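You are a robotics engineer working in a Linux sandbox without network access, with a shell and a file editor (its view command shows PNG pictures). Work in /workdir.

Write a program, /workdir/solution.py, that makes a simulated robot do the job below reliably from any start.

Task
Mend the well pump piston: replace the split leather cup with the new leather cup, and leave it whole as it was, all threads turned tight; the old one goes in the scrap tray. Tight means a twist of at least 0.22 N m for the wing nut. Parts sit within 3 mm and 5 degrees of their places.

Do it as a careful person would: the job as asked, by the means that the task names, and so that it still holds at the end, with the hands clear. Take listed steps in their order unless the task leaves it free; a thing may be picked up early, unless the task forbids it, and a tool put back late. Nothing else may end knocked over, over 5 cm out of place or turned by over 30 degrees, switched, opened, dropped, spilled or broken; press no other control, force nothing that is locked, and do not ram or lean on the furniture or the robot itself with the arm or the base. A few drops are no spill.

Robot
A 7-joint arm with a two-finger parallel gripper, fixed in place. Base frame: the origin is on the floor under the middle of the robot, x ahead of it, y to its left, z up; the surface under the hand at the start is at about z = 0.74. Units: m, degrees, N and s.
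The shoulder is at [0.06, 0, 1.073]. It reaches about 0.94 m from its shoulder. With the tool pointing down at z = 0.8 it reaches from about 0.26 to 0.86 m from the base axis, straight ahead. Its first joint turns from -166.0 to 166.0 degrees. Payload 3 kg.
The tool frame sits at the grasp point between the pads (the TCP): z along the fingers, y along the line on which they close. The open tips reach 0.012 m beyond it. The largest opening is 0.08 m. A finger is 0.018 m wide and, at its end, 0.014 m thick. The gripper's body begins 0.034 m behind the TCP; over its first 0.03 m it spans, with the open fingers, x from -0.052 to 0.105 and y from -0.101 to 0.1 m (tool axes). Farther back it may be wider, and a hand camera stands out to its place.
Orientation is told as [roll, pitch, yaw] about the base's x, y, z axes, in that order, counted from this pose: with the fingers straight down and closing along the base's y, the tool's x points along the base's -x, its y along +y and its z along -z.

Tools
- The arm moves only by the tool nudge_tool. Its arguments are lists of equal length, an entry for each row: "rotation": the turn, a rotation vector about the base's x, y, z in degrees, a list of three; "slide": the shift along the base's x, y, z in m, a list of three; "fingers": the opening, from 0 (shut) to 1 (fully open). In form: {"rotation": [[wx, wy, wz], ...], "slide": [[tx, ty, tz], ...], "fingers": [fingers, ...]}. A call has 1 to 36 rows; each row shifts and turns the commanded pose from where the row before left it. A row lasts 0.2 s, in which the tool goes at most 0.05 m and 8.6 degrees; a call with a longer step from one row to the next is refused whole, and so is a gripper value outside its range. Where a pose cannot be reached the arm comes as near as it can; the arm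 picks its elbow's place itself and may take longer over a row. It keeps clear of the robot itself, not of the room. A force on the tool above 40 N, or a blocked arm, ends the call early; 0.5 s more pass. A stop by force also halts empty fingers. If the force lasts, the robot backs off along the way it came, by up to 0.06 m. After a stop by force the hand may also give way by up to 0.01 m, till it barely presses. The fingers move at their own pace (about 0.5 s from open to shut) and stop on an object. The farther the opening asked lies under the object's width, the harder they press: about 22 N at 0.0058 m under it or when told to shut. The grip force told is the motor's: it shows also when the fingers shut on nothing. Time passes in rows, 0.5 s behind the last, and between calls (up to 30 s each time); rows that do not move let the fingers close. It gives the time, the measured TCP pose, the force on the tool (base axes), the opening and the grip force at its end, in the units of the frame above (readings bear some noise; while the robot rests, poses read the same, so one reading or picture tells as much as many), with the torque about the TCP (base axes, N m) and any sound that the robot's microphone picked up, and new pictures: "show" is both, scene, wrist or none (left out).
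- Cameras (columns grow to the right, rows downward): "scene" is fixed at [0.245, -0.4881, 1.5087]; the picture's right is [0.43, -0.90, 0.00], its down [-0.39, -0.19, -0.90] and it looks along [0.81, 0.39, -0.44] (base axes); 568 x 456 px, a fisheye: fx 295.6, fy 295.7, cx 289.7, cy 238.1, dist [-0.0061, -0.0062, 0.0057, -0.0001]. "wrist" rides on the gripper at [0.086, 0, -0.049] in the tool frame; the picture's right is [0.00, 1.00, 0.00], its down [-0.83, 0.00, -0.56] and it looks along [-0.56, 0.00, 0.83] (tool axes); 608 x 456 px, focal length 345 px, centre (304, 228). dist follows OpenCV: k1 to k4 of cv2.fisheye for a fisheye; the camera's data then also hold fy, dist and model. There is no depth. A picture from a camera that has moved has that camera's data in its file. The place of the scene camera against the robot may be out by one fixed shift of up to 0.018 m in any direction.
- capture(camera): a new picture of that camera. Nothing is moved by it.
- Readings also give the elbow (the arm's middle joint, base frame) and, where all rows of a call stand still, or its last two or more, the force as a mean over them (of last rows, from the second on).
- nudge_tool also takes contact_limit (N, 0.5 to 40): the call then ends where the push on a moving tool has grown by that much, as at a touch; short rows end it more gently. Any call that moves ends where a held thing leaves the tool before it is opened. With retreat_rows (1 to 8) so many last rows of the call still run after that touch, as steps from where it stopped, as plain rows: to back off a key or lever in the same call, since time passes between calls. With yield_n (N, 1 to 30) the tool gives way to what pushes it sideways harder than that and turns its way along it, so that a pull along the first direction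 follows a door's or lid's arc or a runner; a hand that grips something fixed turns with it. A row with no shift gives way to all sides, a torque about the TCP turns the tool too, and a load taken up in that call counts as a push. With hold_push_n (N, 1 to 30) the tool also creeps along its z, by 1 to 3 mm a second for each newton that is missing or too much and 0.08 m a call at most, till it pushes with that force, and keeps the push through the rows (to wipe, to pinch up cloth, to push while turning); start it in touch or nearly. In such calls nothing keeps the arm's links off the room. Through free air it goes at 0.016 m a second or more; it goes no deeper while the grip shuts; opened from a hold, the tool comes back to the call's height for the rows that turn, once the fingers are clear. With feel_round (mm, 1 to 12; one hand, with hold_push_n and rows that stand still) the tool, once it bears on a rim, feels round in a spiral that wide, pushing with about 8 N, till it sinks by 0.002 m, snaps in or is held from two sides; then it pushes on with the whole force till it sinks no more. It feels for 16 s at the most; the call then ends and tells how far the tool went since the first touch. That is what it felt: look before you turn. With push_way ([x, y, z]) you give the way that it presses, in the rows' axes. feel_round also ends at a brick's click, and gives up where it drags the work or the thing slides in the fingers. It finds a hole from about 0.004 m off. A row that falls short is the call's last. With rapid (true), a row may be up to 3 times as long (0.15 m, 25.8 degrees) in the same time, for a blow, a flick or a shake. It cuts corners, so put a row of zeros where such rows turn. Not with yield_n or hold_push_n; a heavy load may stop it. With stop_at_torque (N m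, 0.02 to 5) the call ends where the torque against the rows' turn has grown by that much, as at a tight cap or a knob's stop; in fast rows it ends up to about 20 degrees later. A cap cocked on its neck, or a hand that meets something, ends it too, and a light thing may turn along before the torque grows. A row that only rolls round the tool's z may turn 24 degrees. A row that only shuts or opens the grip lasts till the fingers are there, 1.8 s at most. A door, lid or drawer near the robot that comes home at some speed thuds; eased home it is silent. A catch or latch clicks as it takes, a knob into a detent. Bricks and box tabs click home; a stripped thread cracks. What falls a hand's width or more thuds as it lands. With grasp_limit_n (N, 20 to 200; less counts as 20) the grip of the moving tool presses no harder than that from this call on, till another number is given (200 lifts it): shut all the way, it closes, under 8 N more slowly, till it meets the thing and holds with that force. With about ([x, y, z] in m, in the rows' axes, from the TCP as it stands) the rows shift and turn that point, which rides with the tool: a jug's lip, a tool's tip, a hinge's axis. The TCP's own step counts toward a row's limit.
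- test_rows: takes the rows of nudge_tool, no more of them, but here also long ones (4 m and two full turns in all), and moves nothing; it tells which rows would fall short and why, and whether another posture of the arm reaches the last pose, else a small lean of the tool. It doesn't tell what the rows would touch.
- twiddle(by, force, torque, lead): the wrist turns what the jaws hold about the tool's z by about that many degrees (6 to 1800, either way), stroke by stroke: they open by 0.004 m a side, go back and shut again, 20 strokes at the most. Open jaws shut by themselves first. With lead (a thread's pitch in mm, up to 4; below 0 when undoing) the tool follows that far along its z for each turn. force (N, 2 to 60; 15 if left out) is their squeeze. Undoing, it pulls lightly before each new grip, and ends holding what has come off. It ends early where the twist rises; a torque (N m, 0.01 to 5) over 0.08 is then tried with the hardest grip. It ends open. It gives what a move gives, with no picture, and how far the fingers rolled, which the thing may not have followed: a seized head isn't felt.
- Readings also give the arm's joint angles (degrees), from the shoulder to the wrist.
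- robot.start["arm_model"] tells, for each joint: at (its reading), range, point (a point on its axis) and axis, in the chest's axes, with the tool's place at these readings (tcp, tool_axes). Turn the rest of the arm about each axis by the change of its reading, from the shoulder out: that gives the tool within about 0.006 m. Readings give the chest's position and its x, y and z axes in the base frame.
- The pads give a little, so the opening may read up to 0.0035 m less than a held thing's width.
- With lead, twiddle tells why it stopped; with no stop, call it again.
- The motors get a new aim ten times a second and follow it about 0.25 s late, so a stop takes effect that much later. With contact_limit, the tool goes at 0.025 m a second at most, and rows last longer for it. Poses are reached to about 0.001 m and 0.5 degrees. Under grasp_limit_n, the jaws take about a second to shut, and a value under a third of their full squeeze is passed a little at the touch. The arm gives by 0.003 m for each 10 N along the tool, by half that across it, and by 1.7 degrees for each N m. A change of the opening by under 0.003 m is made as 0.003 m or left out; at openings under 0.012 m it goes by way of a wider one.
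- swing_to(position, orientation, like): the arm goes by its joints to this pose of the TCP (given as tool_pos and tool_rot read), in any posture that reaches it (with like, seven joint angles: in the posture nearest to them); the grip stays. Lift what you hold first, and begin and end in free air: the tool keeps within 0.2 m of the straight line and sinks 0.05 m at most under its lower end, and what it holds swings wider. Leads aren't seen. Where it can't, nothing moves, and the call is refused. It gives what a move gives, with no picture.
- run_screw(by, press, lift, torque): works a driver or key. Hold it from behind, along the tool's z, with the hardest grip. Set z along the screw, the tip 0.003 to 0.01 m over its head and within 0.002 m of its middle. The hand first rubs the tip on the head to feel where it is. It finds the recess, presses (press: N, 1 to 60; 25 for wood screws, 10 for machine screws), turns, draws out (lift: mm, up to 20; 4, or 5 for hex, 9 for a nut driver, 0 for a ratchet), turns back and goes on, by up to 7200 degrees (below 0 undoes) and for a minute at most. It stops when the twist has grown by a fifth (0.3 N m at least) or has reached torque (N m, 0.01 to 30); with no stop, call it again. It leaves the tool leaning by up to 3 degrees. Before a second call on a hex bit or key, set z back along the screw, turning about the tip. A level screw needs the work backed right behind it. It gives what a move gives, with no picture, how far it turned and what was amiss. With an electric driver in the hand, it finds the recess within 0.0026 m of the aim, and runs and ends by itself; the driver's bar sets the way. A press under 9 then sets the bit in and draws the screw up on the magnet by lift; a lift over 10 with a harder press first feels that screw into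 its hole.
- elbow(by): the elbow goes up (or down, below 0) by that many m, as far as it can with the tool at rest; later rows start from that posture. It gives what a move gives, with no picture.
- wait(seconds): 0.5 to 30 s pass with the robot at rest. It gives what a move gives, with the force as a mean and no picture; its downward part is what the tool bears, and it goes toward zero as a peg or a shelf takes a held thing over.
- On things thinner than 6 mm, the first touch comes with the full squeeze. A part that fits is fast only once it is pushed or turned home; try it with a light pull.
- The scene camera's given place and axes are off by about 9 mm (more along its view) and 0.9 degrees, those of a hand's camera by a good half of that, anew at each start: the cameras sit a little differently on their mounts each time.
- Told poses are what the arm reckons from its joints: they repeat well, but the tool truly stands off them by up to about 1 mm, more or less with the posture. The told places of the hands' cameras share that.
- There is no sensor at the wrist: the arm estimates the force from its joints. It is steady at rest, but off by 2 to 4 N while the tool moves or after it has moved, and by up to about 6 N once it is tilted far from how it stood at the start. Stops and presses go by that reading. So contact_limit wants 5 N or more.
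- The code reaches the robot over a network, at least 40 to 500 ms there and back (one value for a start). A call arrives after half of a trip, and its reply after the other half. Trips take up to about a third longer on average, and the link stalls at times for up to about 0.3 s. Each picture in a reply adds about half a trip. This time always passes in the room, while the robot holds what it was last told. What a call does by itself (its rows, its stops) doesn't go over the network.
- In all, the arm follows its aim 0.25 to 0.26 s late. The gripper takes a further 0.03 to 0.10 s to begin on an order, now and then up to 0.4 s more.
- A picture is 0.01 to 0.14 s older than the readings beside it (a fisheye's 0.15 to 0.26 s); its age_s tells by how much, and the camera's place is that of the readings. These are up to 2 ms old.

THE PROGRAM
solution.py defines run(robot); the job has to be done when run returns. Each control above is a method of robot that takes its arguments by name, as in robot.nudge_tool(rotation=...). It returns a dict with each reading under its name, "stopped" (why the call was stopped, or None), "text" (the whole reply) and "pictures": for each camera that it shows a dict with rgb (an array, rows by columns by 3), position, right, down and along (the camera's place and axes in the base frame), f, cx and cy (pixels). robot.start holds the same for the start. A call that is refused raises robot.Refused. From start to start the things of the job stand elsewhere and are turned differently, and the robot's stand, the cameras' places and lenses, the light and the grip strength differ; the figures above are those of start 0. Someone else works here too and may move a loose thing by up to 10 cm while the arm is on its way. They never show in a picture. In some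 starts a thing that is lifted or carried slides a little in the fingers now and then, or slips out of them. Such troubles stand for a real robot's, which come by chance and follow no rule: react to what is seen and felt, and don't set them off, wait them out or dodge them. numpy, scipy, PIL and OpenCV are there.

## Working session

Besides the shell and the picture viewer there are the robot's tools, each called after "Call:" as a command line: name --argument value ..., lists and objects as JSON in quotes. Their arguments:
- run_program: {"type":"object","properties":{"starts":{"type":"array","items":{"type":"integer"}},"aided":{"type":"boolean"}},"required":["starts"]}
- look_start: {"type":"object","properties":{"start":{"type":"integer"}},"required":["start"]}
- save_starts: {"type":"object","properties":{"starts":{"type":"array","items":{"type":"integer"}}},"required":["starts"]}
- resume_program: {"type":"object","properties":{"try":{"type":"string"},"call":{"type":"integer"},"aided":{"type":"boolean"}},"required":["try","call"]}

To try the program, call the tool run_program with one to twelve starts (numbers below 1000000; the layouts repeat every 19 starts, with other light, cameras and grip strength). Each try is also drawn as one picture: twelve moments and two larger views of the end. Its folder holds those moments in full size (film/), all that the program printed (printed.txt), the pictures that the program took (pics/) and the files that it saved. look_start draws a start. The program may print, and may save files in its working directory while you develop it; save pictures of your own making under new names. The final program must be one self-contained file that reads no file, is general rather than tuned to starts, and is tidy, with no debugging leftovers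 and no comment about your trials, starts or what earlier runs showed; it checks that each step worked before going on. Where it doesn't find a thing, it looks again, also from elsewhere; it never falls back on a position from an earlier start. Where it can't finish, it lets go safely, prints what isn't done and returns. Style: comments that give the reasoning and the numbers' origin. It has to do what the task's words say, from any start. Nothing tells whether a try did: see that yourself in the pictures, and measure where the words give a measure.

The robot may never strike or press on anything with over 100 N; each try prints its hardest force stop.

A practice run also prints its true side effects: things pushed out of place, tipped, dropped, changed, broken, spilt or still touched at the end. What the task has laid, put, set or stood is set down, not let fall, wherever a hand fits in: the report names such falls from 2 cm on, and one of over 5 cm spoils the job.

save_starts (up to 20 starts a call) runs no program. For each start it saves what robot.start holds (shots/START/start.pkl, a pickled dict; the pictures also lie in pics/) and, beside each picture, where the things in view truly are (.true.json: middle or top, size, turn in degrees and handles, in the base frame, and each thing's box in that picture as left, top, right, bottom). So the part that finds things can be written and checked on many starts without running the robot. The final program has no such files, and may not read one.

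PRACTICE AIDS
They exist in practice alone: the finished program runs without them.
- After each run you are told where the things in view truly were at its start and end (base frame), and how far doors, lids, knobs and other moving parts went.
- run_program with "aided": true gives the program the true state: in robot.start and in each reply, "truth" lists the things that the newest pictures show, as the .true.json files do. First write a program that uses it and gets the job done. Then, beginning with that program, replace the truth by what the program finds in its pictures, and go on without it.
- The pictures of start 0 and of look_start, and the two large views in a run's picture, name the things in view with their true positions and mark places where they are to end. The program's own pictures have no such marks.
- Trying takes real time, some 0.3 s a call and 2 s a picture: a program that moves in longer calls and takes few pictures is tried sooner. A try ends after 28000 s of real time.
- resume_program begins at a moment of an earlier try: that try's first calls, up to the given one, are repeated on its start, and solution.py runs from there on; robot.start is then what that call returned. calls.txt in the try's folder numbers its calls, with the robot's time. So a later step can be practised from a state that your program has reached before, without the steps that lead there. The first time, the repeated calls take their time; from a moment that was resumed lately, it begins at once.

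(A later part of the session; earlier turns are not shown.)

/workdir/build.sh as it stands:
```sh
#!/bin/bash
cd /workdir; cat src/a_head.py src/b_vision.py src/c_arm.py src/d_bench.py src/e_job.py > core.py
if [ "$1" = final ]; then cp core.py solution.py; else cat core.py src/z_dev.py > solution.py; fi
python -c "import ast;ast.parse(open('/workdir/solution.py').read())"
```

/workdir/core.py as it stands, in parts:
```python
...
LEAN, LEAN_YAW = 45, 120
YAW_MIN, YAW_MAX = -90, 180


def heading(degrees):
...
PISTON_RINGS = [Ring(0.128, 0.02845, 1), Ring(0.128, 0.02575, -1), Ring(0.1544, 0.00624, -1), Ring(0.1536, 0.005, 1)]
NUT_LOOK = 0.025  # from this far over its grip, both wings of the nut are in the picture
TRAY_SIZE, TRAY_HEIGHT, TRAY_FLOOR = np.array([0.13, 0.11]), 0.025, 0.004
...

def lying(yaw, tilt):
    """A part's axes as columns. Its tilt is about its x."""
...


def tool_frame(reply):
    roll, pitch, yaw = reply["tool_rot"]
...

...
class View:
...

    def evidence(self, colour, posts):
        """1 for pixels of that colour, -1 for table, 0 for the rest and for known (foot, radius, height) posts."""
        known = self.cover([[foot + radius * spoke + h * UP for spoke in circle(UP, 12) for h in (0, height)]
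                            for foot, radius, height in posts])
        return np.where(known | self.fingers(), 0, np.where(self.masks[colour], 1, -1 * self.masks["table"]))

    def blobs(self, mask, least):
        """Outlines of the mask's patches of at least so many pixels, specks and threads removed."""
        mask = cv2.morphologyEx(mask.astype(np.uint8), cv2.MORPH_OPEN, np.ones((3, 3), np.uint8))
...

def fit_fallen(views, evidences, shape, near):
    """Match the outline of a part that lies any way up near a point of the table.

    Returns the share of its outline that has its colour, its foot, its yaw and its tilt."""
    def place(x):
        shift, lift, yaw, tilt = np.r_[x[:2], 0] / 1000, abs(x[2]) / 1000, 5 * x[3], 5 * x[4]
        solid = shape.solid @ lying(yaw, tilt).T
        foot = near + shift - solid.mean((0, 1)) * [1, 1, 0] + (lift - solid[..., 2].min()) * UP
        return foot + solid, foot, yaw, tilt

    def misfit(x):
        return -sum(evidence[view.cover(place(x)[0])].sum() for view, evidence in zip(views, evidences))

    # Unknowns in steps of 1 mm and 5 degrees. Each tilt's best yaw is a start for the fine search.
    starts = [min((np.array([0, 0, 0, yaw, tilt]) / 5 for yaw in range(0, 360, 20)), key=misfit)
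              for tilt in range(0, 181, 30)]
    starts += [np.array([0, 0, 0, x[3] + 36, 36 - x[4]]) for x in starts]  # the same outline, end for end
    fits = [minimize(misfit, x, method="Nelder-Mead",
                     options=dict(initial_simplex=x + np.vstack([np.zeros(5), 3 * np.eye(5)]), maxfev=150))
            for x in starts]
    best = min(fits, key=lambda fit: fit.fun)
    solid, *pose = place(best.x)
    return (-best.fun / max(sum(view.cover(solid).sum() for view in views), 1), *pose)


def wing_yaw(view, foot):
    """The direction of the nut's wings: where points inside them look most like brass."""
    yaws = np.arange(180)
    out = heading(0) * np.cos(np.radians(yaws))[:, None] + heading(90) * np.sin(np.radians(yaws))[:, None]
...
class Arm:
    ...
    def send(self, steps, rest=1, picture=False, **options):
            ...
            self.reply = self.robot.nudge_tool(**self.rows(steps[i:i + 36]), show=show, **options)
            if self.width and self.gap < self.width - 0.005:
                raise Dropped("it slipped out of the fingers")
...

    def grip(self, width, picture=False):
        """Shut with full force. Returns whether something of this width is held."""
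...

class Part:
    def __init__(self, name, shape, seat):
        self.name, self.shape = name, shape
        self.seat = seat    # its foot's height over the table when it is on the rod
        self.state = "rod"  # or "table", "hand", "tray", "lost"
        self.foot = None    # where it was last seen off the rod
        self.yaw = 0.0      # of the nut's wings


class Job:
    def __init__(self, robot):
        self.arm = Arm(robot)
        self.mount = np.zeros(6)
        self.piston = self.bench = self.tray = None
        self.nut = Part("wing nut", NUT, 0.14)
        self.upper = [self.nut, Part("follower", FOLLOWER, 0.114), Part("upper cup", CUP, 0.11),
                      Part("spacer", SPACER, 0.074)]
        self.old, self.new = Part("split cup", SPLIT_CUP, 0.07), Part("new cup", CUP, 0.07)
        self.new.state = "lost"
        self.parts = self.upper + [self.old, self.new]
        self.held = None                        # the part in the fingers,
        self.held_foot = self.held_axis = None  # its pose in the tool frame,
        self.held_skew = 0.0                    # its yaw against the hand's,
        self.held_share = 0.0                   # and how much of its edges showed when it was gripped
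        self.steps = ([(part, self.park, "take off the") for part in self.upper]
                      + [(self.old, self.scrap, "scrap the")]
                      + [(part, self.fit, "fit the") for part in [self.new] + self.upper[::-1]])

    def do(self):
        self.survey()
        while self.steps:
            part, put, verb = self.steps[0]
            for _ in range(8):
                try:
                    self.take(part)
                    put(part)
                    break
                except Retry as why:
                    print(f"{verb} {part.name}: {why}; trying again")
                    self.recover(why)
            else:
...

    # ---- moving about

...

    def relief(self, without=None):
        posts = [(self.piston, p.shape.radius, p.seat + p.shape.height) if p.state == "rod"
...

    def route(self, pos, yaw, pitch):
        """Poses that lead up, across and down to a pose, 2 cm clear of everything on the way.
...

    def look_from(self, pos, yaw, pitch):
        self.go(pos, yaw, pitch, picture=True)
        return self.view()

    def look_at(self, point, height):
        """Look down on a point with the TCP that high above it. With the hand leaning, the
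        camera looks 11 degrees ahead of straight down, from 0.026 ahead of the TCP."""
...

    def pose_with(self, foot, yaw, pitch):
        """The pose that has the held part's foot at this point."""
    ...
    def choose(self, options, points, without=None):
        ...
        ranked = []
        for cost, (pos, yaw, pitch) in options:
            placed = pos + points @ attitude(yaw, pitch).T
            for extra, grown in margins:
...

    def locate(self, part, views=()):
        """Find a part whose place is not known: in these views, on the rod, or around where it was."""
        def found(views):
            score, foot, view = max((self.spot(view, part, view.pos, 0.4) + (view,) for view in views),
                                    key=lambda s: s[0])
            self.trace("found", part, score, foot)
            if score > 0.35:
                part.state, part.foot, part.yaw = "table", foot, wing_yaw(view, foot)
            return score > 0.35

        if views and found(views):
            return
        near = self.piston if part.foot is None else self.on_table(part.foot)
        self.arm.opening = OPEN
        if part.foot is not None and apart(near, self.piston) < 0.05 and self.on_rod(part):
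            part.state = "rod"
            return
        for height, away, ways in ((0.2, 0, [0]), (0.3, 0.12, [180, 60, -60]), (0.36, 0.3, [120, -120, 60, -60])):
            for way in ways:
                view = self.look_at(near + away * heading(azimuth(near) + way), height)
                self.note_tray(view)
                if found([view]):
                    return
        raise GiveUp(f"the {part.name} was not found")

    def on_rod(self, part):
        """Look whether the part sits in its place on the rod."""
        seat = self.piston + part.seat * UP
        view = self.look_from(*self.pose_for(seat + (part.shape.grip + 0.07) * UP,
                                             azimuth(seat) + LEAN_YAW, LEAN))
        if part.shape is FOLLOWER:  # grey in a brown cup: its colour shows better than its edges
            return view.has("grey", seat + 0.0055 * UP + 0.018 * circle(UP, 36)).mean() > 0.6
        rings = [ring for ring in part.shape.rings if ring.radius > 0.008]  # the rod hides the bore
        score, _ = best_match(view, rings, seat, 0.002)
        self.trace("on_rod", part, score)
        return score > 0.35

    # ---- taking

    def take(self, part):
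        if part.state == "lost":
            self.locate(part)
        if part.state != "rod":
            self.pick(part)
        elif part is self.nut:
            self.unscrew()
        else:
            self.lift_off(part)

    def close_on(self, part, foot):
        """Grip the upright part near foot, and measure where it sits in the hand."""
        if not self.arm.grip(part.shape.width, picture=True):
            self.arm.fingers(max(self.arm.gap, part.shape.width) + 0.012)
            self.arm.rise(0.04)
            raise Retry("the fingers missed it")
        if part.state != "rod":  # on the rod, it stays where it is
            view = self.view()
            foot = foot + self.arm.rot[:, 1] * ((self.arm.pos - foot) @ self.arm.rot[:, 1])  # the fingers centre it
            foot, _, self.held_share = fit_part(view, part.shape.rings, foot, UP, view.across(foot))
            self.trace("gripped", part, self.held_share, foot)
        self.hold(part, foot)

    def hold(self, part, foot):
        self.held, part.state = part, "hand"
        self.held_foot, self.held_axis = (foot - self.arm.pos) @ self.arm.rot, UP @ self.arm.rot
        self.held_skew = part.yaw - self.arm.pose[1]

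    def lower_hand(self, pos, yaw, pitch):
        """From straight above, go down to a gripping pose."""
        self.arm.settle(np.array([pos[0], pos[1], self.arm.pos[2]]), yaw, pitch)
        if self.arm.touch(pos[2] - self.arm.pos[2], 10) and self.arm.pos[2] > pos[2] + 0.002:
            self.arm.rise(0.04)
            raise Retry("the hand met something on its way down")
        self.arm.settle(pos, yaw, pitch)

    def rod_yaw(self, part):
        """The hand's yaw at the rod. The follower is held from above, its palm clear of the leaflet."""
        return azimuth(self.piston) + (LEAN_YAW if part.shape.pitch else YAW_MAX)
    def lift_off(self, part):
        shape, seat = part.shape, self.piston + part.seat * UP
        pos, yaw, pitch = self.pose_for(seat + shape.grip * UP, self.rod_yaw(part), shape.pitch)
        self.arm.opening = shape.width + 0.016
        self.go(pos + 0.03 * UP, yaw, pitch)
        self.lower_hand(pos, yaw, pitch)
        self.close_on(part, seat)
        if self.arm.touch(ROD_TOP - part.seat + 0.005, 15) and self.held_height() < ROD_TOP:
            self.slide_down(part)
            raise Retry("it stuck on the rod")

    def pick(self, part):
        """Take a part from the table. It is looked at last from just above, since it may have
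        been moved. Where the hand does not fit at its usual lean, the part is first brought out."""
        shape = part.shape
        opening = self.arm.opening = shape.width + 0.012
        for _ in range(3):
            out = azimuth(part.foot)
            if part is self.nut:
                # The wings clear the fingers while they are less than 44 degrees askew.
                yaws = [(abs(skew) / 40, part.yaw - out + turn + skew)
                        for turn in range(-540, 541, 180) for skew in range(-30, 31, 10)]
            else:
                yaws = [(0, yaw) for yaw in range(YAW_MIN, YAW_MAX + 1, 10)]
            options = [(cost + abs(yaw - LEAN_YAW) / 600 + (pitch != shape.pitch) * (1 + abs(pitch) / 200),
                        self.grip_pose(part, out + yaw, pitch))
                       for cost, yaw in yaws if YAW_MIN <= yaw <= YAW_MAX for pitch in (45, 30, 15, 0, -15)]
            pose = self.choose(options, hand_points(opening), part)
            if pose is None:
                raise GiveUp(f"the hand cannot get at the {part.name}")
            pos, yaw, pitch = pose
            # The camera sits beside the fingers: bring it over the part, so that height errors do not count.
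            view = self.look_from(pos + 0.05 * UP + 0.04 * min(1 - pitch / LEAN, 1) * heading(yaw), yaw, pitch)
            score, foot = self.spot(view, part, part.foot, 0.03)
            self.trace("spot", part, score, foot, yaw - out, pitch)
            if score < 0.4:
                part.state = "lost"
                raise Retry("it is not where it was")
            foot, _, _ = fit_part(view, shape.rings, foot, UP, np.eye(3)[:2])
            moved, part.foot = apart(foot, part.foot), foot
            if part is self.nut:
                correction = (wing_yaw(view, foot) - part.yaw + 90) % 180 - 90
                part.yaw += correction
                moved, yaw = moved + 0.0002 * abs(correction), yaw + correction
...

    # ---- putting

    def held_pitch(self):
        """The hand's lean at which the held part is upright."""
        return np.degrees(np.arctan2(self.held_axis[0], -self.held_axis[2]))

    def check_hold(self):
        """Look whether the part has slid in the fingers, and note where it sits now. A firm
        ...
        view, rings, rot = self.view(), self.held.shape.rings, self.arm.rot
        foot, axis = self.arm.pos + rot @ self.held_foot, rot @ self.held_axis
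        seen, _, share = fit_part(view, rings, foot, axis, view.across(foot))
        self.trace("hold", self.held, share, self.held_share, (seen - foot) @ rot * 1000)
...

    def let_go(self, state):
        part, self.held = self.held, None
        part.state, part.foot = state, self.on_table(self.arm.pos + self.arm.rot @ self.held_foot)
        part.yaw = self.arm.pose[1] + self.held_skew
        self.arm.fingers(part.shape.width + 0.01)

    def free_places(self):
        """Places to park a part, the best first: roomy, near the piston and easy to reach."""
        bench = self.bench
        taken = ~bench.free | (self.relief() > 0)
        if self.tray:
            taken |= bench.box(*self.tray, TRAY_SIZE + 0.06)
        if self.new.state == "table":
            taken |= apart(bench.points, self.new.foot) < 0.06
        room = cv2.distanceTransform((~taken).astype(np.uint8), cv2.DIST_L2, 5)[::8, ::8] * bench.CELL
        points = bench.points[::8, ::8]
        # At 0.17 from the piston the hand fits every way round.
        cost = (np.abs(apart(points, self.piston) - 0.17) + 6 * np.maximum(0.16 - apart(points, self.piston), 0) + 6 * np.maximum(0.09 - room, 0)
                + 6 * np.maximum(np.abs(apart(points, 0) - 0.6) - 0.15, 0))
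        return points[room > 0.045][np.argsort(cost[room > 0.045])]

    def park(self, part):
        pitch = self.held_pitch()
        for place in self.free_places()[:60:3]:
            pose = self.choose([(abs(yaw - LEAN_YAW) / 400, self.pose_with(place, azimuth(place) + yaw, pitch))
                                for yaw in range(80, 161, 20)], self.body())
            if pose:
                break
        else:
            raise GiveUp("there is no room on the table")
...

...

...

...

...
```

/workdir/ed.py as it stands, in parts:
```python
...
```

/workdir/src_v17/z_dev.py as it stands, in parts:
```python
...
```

View /workdir/a.png

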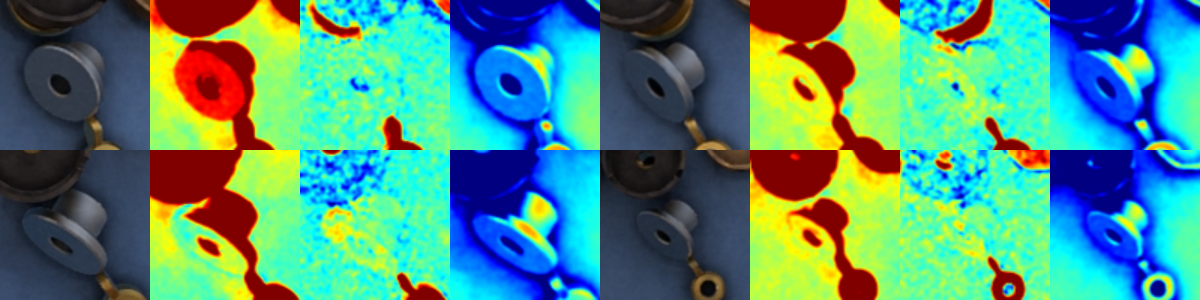

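```bash
cd /workdir && cat > e5.py <<'EOF'
from ed import *
between('a_head.py','def lying(yaw, tilt):','def tool_frame','''def lying(yaw, tilt=0.0, turn=0.0):
    """A part's axes as columns: turned about its own axis, tilted about x, then yawed."""
    return Rotation.from_euler("ZXZ", [yaw, tilt, turn], degrees=True).as_matrix()


''')
sub('a_head.py','''YAW_MIN, YAW_MAX = -90, 180
''','''YAW_MIN, YAW_MAX = -90, 180
PITCH_MIN, PITCH_MAX = -30, 55  # beyond these, the camera or the hand's back meets the table
''')
between('b_vision.py','''    def evidence(self''','''    def blobs(self''','''    def evidence(self, colour, posts):
        """How much each pixel speaks for a part of that colour. Known (foot, radius, height) posts
        and the fingers count for nothing, and table for little against it, since metal mirrors it."""
        known = self.cover([[foot + (radius + 0.004) * spoke + h * UP for spoke in circle(UP, 12) for h in (0, height)]
                            for foot, radius, height in posts])
        return np.where(known | self.fingers(), 0, np.where(self.masks[colour], 1, -0.25 * self.masks["table"]))

''')
between('b_vision.py','''def fit_fallen(''','''def wing_yaw(''','''def fit_fallen(views, evidences, shape, near):
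    """Match the outline of a part that lies any way up near a point of the table.

    Returns the share of the outline that shows its colour, the part's foot and its axes."""
    def place(x):  # shift and lift in mm, angles in steps of 5 degrees
        axes = lying(*5 * x[3:])
        solid = shape.solid @ axes.T
        foot = near + np.r_[x[:2] / 1000 - solid.mean((0, 1))[:2], min(abs(x[2]), 20) / 1000 - solid[..., 2].min()]
        return foot + solid, foot, axes

    def misfit(x):
        solid = place(x)[0]
        return -sum(evidence[view.cover(solid)].sum() for view, evidence in zip(views, evidences))

    def refine(x, step):
        return minimize(misfit, x, method="Nelder-Mead",
                        options=dict(initial_simplex=x + np.vstack([np.zeros(6), step * np.eye(6)]), maxfev=200)).x

    starts = [min((np.array([0, 0, 0, yaw, tilt, 0]) / 5 for yaw in range(0, 360, 20)), key=misfit)
              for tilt in range(0, 181, 30)]
    fits = [refine(x, 3) for x in starts]
    fits += [refine(np.r_[x[:3], x[3] + 36, 36 - x[4], -x[5]], 2) for x in fits]  # end for end it looks much the same
    best = refine(min(fits, key=misfit), 1)
    solid, foot, axes = place(best)
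    return -misfit(best) / max(sum(view.cover(solid).sum() for view in views), 1), foot, axes


''')
between('e_job.py','''class Part:''','''    # ---- moving about''','''class Part:
    def __init__(self, name, shape, seat):
        self.name, self.shape = name, shape
        self.seat = seat      # its foot's height over the table when it is on the rod
        self.state = "rod"    # or "table", "fallen", "hand", "tray", "lost"
        self.foot = None      # where it was last seen
        self.axes = lying(0)  # and how it lay there

    @property
    def yaw(self):
        return azimuth(self.axes[:, 0])

    @yaw.setter
    def yaw(self, yaw):
        self.axes = lying(yaw)


class Job:
    def __init__(self, robot):
        self.arm = Arm(robot)
        self.mount = np.zeros(6)
        self.piston = self.bench = self.tray = None
        self.nut = Part("wing nut", NUT, 0.14)
        self.upper = [self.nut, Part("follower", FOLLOWER, 0.114), Part("upper cup", CUP, 0.11),
                      Part("spacer", SPACER, 0.074)]
        self.old, self.new = Part("split cup", SPLIT_CUP, 0.07), Part("new cup", CUP, 0.07)
        self.new.state = "lost"
        self.parts = self.upper + [self.old, self.new]
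        self.held = None                        # the part in the fingers,
        self.held_foot = self.held_axes = None  # its pose in the tool frame,
        self.held_share = 0.0                   # and how much of its edges showed when it was gripped
        self.blocked = []                       # poses at which a grip failed
        self.steps = ([(part, self.park, "take off the") for part in self.upper]
                      + [(self.old, self.scrap, "scrap the")]
                      + [(part, self.fit, "fit the") for part in [self.new] + self.upper[::-1]])

    def do(self):
        self.survey()
        while self.steps:
            part, put, verb = self.steps[0]
            for _ in range(14):
                try:
                    if self.held:
                        self.park(part)
                    self.take(part)
                    put(part)
                    break
                except Retry as why:
                    print(f"{verb} {part.name}: {why}; trying again")
                    if isinstance(why, Dropped):
                        self.held, part.state, part.foot = None, "lost", self.on_table(self.arm.pos)
                        self.arm.fingers(part.shape.width + 0.01)
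            else:
                raise GiveUp(f"the {part.name} failed too often")
            self.steps.pop(0)

    def leave(self):
        """Set down what is still held and take the hand away."""
        try:
            if self.held:
                self.park(self.held)
        except (Retry, GiveUp):
            self.arm.width = None
            self.arm.touch(TABLE - self.arm.pos[2])
        self.arm.fingers(self.arm.gap + 0.012)
        self.arm.rise(max(1.06 - self.arm.pos[2], 0))

''')
between('e_job.py','''    def relief(self, without=None):''','''    def route(self''','''    def posts(self, without=None):
        """The parts whose place is known, as (point on the table, radius, height)."""
        return [(self.piston, p.shape.radius, p.seat + p.shape.height) if p.state == "rod"
                else (self.on_table(p.foot), p.shape.radius, p.foot[2] - self.piston[2] + p.shape.height)
                for p in self.parts if p is not without and p.state in ("rod", "table", "tray")]

    def relief(self, without=None):
        return self.bench.relief(self.tray, self.posts(without))

    def held_points(self):
        return self.held_foot + self.held.shape.solid.reshape(-1, 3) @ self.held_axes.T

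    def body(self):
        """Points on the hand and on the held part, in the tool frame."""
        if self.held:
            return np.vstack([hand_points(self.arm.gap), self.held_points()])
        return hand_points(self.arm.opening)

''')
sub('e_job.py','''    def look_from(self, pos, yaw, pitch):
''','''    def look_from(self, pos, yaw, pitch):
        """Take a picture from this pose, or from higher up if something is in the hand's way."""
        if self.bench:
            hand = pos + self.body() @ attitude(yaw, pitch).T
            pos = pos + max(self.bench.shortfall(self.bench.grown(self.relief(), 0.007), hand) + 0.005, 0) * UP
''','''    def pose_with(self, foot, yaw, pitch):''','''    def low_pose(self, pads, yaw, pitch):
        """The same near the table: up to 0.006 higher, to keep the hand 0.0015 above it, or else None."""
        pos, yaw, pitch = self.pose_for(pads, yaw, pitch)
        short = self.piston[2] + 0.0015 - pos[2] - (hand_points(OPEN) @ attitude(yaw, pitch)[2]).min()
        return (pos + max(short, 0) * UP, yaw, pitch) if short < 0.006 else None

    def pose_with(self, foot, yaw, pitch):''','''        for cost, (pos, yaw, pitch) in options:
            placed''','''        for cost, (pos, yaw, pitch) in [option for option in options if option[1]]:
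            cost += sum(apart(pos, p) < 0.01 and abs(yaw - a) < 25 and abs(pitch - b) < 10 for p, a, b in self.blocked)
            placed''')
between('e_job.py','''    def locate(self''','''    # ---- taking''','''    def locate(self, part, views=()):
        """Find a part whose place is not known: in these views, on the rod, or around where it was."""
        if views and self.find_upright(part, views):
            return
        near = self.piston if part.foot is None else self.on_table(part.foot)
        self.arm.opening = OPEN
        if part.foot is not None and apart(near, self.piston) < 0.07 and self.on_rod(part):
            part.state = "rod"
            return
        decoys = []
        for height, away, ways in ((0.2, 0, [0]), (0.3, 0.12, [180, 60, -60]), (0.36, 0.3, [120, -120, 60, -60])):
            for way in ways:
                view = self.look_at(near + away * heading(azimuth(near) + way), height)
                self.note_tray(view)
                if self.find_upright(part, [view]) or self.find_fallen(part, view, decoys):
                    return
        raise GiveUp(f"the {part.name} was not found")

    def find_upright(self, part, views):
        score, foot, view = max((self.spot(view, part, view.pos, 0.4) + (view,) for view in views), key=lambda s: s[0])
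        self.trace("found", part, score, foot)
        if score > UPRIGHT:
            part.state, part.foot, part.yaw = "table", foot, wing_yaw(view, foot)
        return score > UPRIGHT

    def find_fallen(self, part, view, decoys):
        """Look from three sides at each unexplained patch of the part's colour on the table."""
        shape = part.shape
        posts = self.posts() + [(self.piston, 0.025, 0.072), (self.piston, 0.006, ROD_TOP)]
        for outline in view.blobs(view.evidence(shape.colour, posts) > 0, 120):
            points = view.on_plane(outline.astype(float), self.piston + 0.015 * UP)
            near = self.on_table(points.mean(0))
            if (not 0.01 < apart(points, near).max() < 0.05 or not 0.3 < apart(near, 0) < 0.9
                    or view.table_share(outline) < 0.25 or any(apart(near, decoy) < 0.03 for decoy in decoys)):
                continue
            views = [self.look_at(near + 0.06 * heading(azimuth(near) + way), 0.16) for way in (60, 180, 300)]
            if self.find_upright(part, views):
                return True
            share, foot, axes = fit_fallen(views, [v.evidence(shape.colour, posts) for v in views], shape, near)
            self.trace("fallen", part, share, foot + axes[:, 2] * shape.height / 2, np.degrees(np.arccos(axes[2, 2])), azimuth(axes[:, 0]))
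            if share > 0.35:
                part.state, part.foot, part.axes = "fallen", foot, axes
                return True
            decoys.append(near)
        return False

    def on_rod(self, part):
        """Look whether the part sits in its place on the rod."""
        seat = self.piston + part.seat * UP
        view = self.look_from(*self.pose_for(seat + (part.shape.grip + 0.07) * UP,
                                             azimuth(seat) + LEAN_YAW, LEAN))
        if part is self.nut:
            return self.measure_nut()
        if part.shape is FOLLOWER:  # grey in a brown cup: its colour shows better than its edges
            return view.has("grey", seat + 0.0055 * UP + 0.018 * circle(UP, 36)).mean() > 0.6
        rings = [ring for ring in part.shape.rings if ring.radius > 0.008]  # the rod hides the bore
        score, _ = best_match(view, rings, seat, 0.002)
        self.trace("on_rod", part, score)
        return score > UPRIGHT

''')
sub('a_head.py','NUT_LOOK =','UPRIGHT = 0.5     # an upright part\'s rings score 0.6 to 0.9, anything else under 0.4\nNUT_LOOK =')
between('e_job.py','''    def take(self, part):''','''    def rod_yaw(self''','''    def take(self, part):
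        if part.state == "lost":
            self.locate(part)
        if part.state == "fallen":
            self.pick_fallen(part)
            raise Retry("it has to be stood up first")
        if part.state != "rod":
            self.pick(part)
        elif part is self.nut:
            self.unscrew()
        else:
            self.lift_off(part)

    def hold(self, part, foot):
        self.held, part.state = part, "hand"
        self.held_foot, self.held_axes = (foot - self.arm.pos) @ self.arm.rot, self.arm.rot.T @ part.axes

    def lower_hand(self, pos, yaw, pitch):
        """From straight above, go down to a gripping pose."""
        self.arm.settle(np.array([pos[0], pos[1], self.arm.pos[2]]), yaw, pitch)
        if self.arm.touch(pos[2] - self.arm.pos[2], 10) and self.arm.pos[2] > pos[2] + 0.002:
            self.blocked.append((pos, yaw, pitch))
            self.arm.rise(0.04)
            raise Retry("the hand met something on its way down")
        self.arm.settle(pos, yaw, pitch)

    def grip_at(self, pose, least, most):
        """Come down on a part and shut the fingers, which must end between these openings."""
        self.go(pose[0] + 0.04 * UP, *pose[1:])
        self.lower_hand(*pose)
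        opening = self.arm.opening
        if not self.arm.grip(least, most, picture=True):
            self.blocked.append(pose)
            self.arm.fingers(opening)
            self.arm.rise(0.04)
            raise Retry("the fingers missed it")

''')
between('e_job.py','''        pos, yaw, pitch = self.pose_for(seat + shape.grip * UP, self.rod_yaw''','''    # ---- putting''','''        self.arm.opening = shape.width + 0.016
        self.grip_at(self.pose_for(seat + shape.grip * UP, self.rod_yaw(part), shape.pitch), shape.width, shape.width)
        self.hold(part, seat)
        if self.arm.touch(ROD_TOP - part.seat + 0.005, 15) and self.held_height() < ROD_TOP:
            self.slide_down(part)
            raise Retry("it stuck on the rod")

    def plan_grip(self, part):
        """How to grip a part that stands on the table: the pose, and the width between the pads.
        In a tight place the grip is narrower and higher, or the nut is taken by a wing."""
        shape, out = part.shape, azimuth(part.foot)
        ways = [(shape.width, 0.012, shape.grip * UP), (shape.width, 0.006, max(shape.grip, 0.0195) * UP)]
        yaws = [(0, yaw) for yaw in range(YAW_MIN, YAW_MAX + 1, 10)]
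        if part is self.nut:
            ways += [(WING, 0.016, 0.024 * UP + side * 0.021 * heading(part.yaw)) for side in (1, -1)]
            # The wings clear the fingers while they are less than 44 degrees askew.
            yaws = [(abs(skew) / 40, part.yaw - out + turn + skew)
                    for turn in range(-540, 541, 180) for skew in range(-30, 31, 10)]
        for width, play, pads in ways:
            self.arm.opening = width + play
            pose = self.choose([(cost + abs(yaw - LEAN_YAW) / 600 + (pitch != shape.pitch) * (1 + abs(pitch) / 200),
                                 self.low_pose(part.foot + pads, out + yaw, pitch))
                                for cost, yaw in yaws if YAW_MIN <= yaw <= YAW_MAX
                                for pitch in (60, 45, 30, 15, 0, -15, -25)], self.body(), part)
            if pose:
                return pose, width
        raise GiveUp(f"the hand cannot get at the {part.name}")

    def pick(self, part):
        """Take a part from the table. It is looked at last from just above, since it may have been moved."""
        shape = part.shape
        for _ in range(3):
            (pos, yaw, pitch), width = self.plan_grip(part)
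            # The camera sits beside the fingers: bring it over the part, so that height errors do not count.
            view = self.look_from(pos + 0.05 * UP + 0.04 * np.clip(1 - pitch / LEAN, 0, 1) * heading(yaw), yaw, pitch)
            score, foot = self.spot(view, part, part.foot, 0.03)
            self.trace("spot", part, score, foot, yaw - azimuth(pos), pitch, width)
            if score < UPRIGHT:
                part.state = "lost"
                raise Retry("it is not where it was")
            foot, _, _ = fit_part(view, shape.rings, foot, UP, np.eye(3)[:2])
            shift, part.foot = foot - part.foot, foot
            turn = (wing_yaw(view, foot) - part.yaw + 90) % 180 - 90 if part is self.nut else 0
            part.yaw += turn
            if np.linalg.norm(shift) < 0.004 and abs(turn) < 10:
                break
        else:
            raise Retry("it does not keep still")
        self.grip_at((pos + shift, yaw + turn, pitch), width, width)
        view, across = self.view(), self.arm.rot[:, 1]
        foot = foot + across * ((self.arm.pos - foot) @ across)  # the fingers centre it
        foot, _, self.held_share = fit_part(view, shape.rings, foot, UP, view.across(foot))
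        self.trace("gripped", part, self.held_share, foot)
        self.hold(part, foot)

    def pick_fallen(self, part):
        """Grip a fallen part so that leaning the hand the other way rights it as far as can be.
        One that is upside down takes two such goes."""
        shape, out = part.shape, azimuth(part.foot)
        solid, axis = shape.solid.reshape(-1, 3) @ part.axes.T, part.axes[:, 2]
        belt, options = shape.belt * axis, []
        for yaw in YAW_MIN + (azimuth(axis) - out - YAW_MIN) % 15 + np.arange(0, YAW_MAX - YAW_MIN, 15):
            across = heading(out + yaw + 90)
            pads = part.foot + belt + across * ((solid @ across).max() + (solid @ across).min() - 2 * belt @ across) / 2
            askew = abs(part.axes[:, 1 if part is self.nut and abs(axis[2]) > 0.9 else 2] @ across)
            for pitch in range(PITCH_MIN, PITCH_MAX + 1, 5):
                held = axis @ attitude(out + yaw, pitch)
                tilt = np.arccos(np.clip(attitude(0, righting(held))[2] @ held, -1, 1))
                options.append((2 * tilt + 3 * askew + abs(pitch - 15) / 300 + abs(yaw - LEAN_YAW) / 1000,
                                self.low_pose(pads, out + yaw, pitch)))
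        self.arm.opening = 2 * shape.radius + 0.014
        pose = self.choose(options, self.body())
        if pose is None:
            raise GiveUp(f"the hand cannot get at the fallen {part.name}")
        self.trace("pick fallen", part, pose[1] - azimuth(axis), pose[2])
        part.state = "lost"  # should the grip fail
        self.go(pose[0] + 0.07 * UP, *pose[1:])
        self.grip_at(pose, 0.012, 2 * shape.radius + 0.004)
        self.hold(part, part.foot)

''')
between('e_job.py','''    def held_pitch(self):''','''    def check_hold(self):''','''    def held_pitch(self):
        return righting(self.held_axes[:, 2])

''')
sub('a_head.py','''def tool_frame(reply):''','''def righting(axis):
    """The hand's lean that brings an axis, given in the tool frame, nearest to upright."""
    return np.clip(np.degrees(np.arctan2(axis[0], -axis[2])), PITCH_MIN, PITCH_MAX + 5)


def tool_frame(reply):''')
sub('e_job.py','rot @ self.held_axis\n','rot @ self.held_axes[:, 2]\n')
between('e_job.py','''    def let_go(self, state):''','''    def scrap(self''','''    def let_go(self, state):
        part, self.held = self.held, None
        part.state, part.foot = state, self.on_table(self.arm.pos + self.arm.rot @ self.held_foot)
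        part.yaw = azimuth(self.arm.rot @ self.held_axes[:, 0])
        self.arm.fingers(self.arm.gap + 0.011)

    def free_places(self):
        """Places to park a part, the best first: roomy, near the piston and easy to reach."""
        bench = self.bench
        taken = ~bench.free | (self.relief() > 0)
        if self.tray:
            taken |= bench.box(*self.tray, TRAY_SIZE + 0.06)
        if self.new.state == "table":
            taken |= apart(bench.points, self.new.foot) < 0.06
        room = cv2.distanceTransform((~taken).astype(np.uint8), cv2.DIST_L2, 5)[::8, ::8] * bench.CELL
        points = bench.points[::8, ::8]
        away, off_reach = apart(points, self.piston), np.abs(apart(points, 0) - 0.6)
        # From 0.17 off the piston, and with 0.09 of room, the hand fits every way round.
        lack = np.maximum([0.17 - away, 0.09 - room, off_reach - 0.15], 0).sum(0)
        cost = np.abs(away - 0.2) + np.maximum(0.13 - room, 0) + 6 * lack
        return points[room > 0.045][np.argsort(cost[room > 0.045])]

    def park(self, part):
        """Set the held part down on free table, as upright as the hand can turn it."""
        pitch = self.held_pitch()
        up = attitude(0, pitch)[2]
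        depth, spare = (self.held_points() @ up).min(), (hand_points(self.arm.gap) @ up).min() - 0.0015
        height = self.held_foot @ up - min(depth, spare)  # of its foot, when it or the hand is down
        for place in self.free_places()[:60:3]:
            pose = self.choose([(abs(yaw - LEAN_YAW) / 400,
                                 self.pose_with(place + height * UP, azimuth(place) + yaw, pitch))
                                for yaw in range(80, 161, 20)], self.body())
            if pose:
                break
        else:
            raise GiveUp("there is no room on the table")
        self.go(pose[0] + 0.02 * UP, *pose[1:])
        self.arm.touch(pose[0][2] - self.arm.pos[2] - np.clip(spare - depth, 0, 0.006))
        self.trace("parked", part, self.held_height() - height, height, pitch)
        if self.held_height() > height + 0.012:
            self.bench.free &= apart(self.bench.points, place) > 0.03
            raise Retry("something is in the way on the table")
        upright = self.held_axes[:, 2] @ up > 0.99
        self.let_go("table" if upright else "lost")
        if not upright:
            self.arm.rise(0.06)

''')
sub('e_job.py','''        pitch = self.held_pitch()
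        if abs(pitch - part.shape.pitch) > 7:
            self.park(part)
            self.pick(part)
            pitch = self.held_pitch()
        yaw = self.rod_yaw(part)
''','''        yaw, pitch = self.rod_yaw(part), self.held_pitch()
        # Taken from a tight place, it may be held awry or have been leaning on something.
        cramped = self.bench.grown(self.relief(), part.shape.radius)[self.bench.cells(part.foot)] > 0
        if cramped or abs(pitch - part.shape.pitch) > 7 or self.arm.gap < part.shape.width - 0.005:
            raise Retry("it has to be brought out first")
''')
between('e_job.py','''    def look_at_nut(self):''','''    def grip_nut(self''','''    def measure_nut(self):
        """Note the nut's height on the rod and the direction of its wings. Returns whether it is there."""
        view, nut = self.view(), self.nut
        feet = [self.piston + (nut.seat + h) * UP for h in np.arange(-0.001, 0.015, 0.001)]
        foot = max(feet, key=lambda foot: best_match(view, NUT.rings, foot, 0.0008)[0])
        foot, _, share = fit_part(view, NUT.rings, foot, UP, [UP, self.arm.rot[:, 1]])
        if share > 0.35:
            nut.foot, nut.yaw = self.piston + (foot[2] - self.piston[2]) * UP, wing_yaw(view, foot)
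        self.trace("nut", nut, share, foot[2] - self.piston[2], (nut.yaw - self.arm.pose[1] + 90) % 180 - 90)
        return share > 0.35

    def nut_gap(self):
        """How far the nut still is from its seat."""
        return self.nut.foot[2] - self.piston[2] - self.nut.seat

''')
sub('e_job.py','''        self.look_at_nut()
        self.arm.settle(*swing(0, False))
        if not self.arm.grip(NUT.width):''','''        if not self.measure_nut():
            raise Dropped("it is not on the rod")
        self.arm.settle(*swing(0, False))
        if not self.arm.grip(NUT.width, NUT.width):''',
'''self.nut.foot, self.nut.yaw = self.piston + self.held_height() * UP, self.arm.pose[1] + self.held_skew''',
'''self.nut.foot = self.piston + self.held_height() * UP
        self.nut.yaw = azimuth(self.arm.rot @ self.held_axes[:, 0])''')
between('e_job.py','''        for _ in range(24):
            self.grip_nut(YAW_MAX''','''    def trace(self''','''        stalls = 0
        for _ in range(24):
            self.grip_nut(YAW_MAX - 180)
            idle = self.arm.twist
            if self.stroke(-45, 5 if self.nut_gap() < THREAD else 10, stop_at_torque=0.55):
                continue
            if self.nut_gap() > 0.0015:  # not home yet, so do not force it
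                stalls += 1
                if stalls == 3:
                    self.arm.fingers(OPEN)
                    raise Retry("it jams before it is home")
                continue
            # A stop lets the twist go. Build it up again in small steps, reading it at rest.
            while self.arm.twist - idle < 0.75 and self.arm.pose[1] - azimuth(self.piston) > YAW_MIN + 3:
                self.stroke(self.arm.pose[1] - azimuth(self.piston) - 3, 3)
                self.trace("inc", self.nut, self.arm.twist - idle)
            held = self.arm.twist
            self.arm.fingers(OPEN)
            twist = held - self.arm.twist
            self.arm.rise(NUT_LOOK, picture=True)
            self.trace("twist", self.nut, twist, held)
            if twist > 0.5 and self.measure_nut() and self.nut_gap() < 0.0015:
                return
        raise GiveUp("the wing nut does not get tight")

''')
between('c_arm.py','''    def grip(self, width''',None,'''    def grip(self, least, most, picture=False):
        """Shut with full force. Returns whether something of a width between these is held."""
        self.fingers(0.0, picture)
        if least - 0.002 < self.gap < most + 0.002:
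            self.width = self.gap
        return self.width is not None


''')
sub('c_arm.py','self.gap < self.width - 0.005','self.gap < 0.6 * self.width')
EOF
python e5.py; ./build.sh; python -m pyflakes core.py; sed -i 's/q,foot,yaw,tilt=fit_fallen(vs,ev,sh,near); R=lying(yaw,tilt)/q,foot,R=fit_fallen(vs,ev,sh,near); yaw,tilt=azimuth(R[:,0]),np.degrees(np.arccos(R[2,2]))/; s/\[(P,0.034,0.1535)\]/[(P,0.025,0.1535)]+[(np.r_[x["centre"][:2],0.74],0.027,x["foot_top_z"][1]-0.74) for x in rs[0]["truth"] if sh is FOLLOWER and x["name"]!=name and x.get("size",[1])[0]<0.06]/; s/test(\[load(.018_start22.,143)\]/test([load("020_start22",k) for k in (1,2,3)]/' t14.py; python t14.py
```

```text
wing nut q 0.81 [-0.  -0.3  0.8] yaw -99 tilt 91 -98.0 90 1.2s
brass spacer q 0.79 [0.8 0.  1.7] yaw -103 tilt 95 -103.0 90 1.7s
split leather cup q 0.96 [-0.3 -0.3  1.3] yaw 155 tilt 177 -36.0 180 1.6s
leather cup q 0.97 [-0.3  0.5  1.1] yaw -123 tilt 153 -13.0 155 1.4s
piston follower q 0.53 [0.6 0.6 0.7] yaw 27 tilt 117 -112.0 117 2.1s
python3.13: No module named pyflakes
```

View /workdir/a.png

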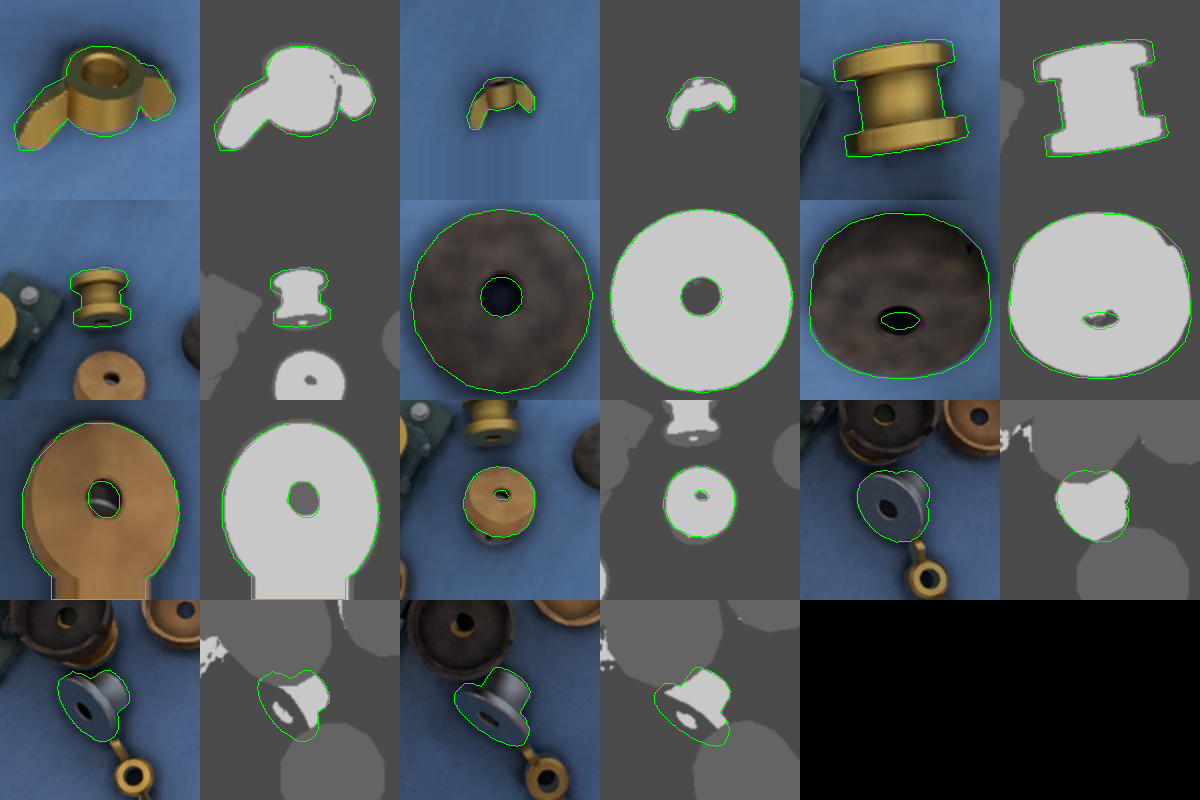

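```bash
cd /workdir && cat > e6.py <<'EOF'
from ed import *
sub('e_job.py','''            if share > 0.35:
                part.state, part.foot, part.axes''','''            if shape is SPACER and axes[2, 2] < 0:  # it is the same at both ends
                foot, axes = foot + shape.height * axes[:, 2], axes * [1, -1, -1]
            if share > 0.35:
                part.state, part.foot, part.axes''')
sub('z_dev.py','''        _calls[0]+=1; o=s.r.nudge_tool(**k)
''','''        _calls[0]+=1; k=_inject(k); o=s.r.nudge_tool(**k)
''','_job=[];','def _inject(k): return k\n_job=[];',"x.get('tilt'),x.get('yaw'))","x.get('tilt'),x.get('yaw'))",
"    _run(_R(robot))","    try: _run(_R(robot))\n    finally: _pk.dump((_job[0].mount,_job[0].piston,0),open('cal.pkl','wb'))")
EOF
python e6.py; cat > src/x_inj.py <<'EOF'

_armed={}; _rng=[]
def _inject(k):
    j=_job[0]
    if not j.held or len(k['slide'])<8 or len(k)>4: return k
    if not _rng:
        _rng.append(np.random.default_rng(int(j.piston[0]*1e6)))
        for i in _rng[0].choice(10,3,replace=False): _armed[int(i)]=_rng[0].uniform(0.025,0.07)
    step=10-len(j.steps); P=j.arm.pos+np.cumsum(k['slide'],0); d=apart(P,j.piston)
    if step not in _armed or d.min()>0.03 or d.max()<0.08: return k
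    want=_armed.pop(step); i=int(np.argmin(np.abs(d-want-(0.03 if step>4 else 0))))
    k=dict(k); n=min(i+3,len(d)); k['slide']=k['slide'][:n]+[[0,0,0]]*6; k['rotation']=k['rotation'][:n]+[[0,0,0]]*6
    k['fingers']=[0.0 if r<i or r>i+3 else (j.arm.gap+0.012)/0.08 for r in range(n+6)]
    _print('c%d INJECT'%_calls[0],j.held.name,'step',step,'d %.3f'%d[i],file=_log,flush=True)
    return k
EOF
./build.sh; cat src/x_inj.py >> solution.py
```

```text
(no output)
```

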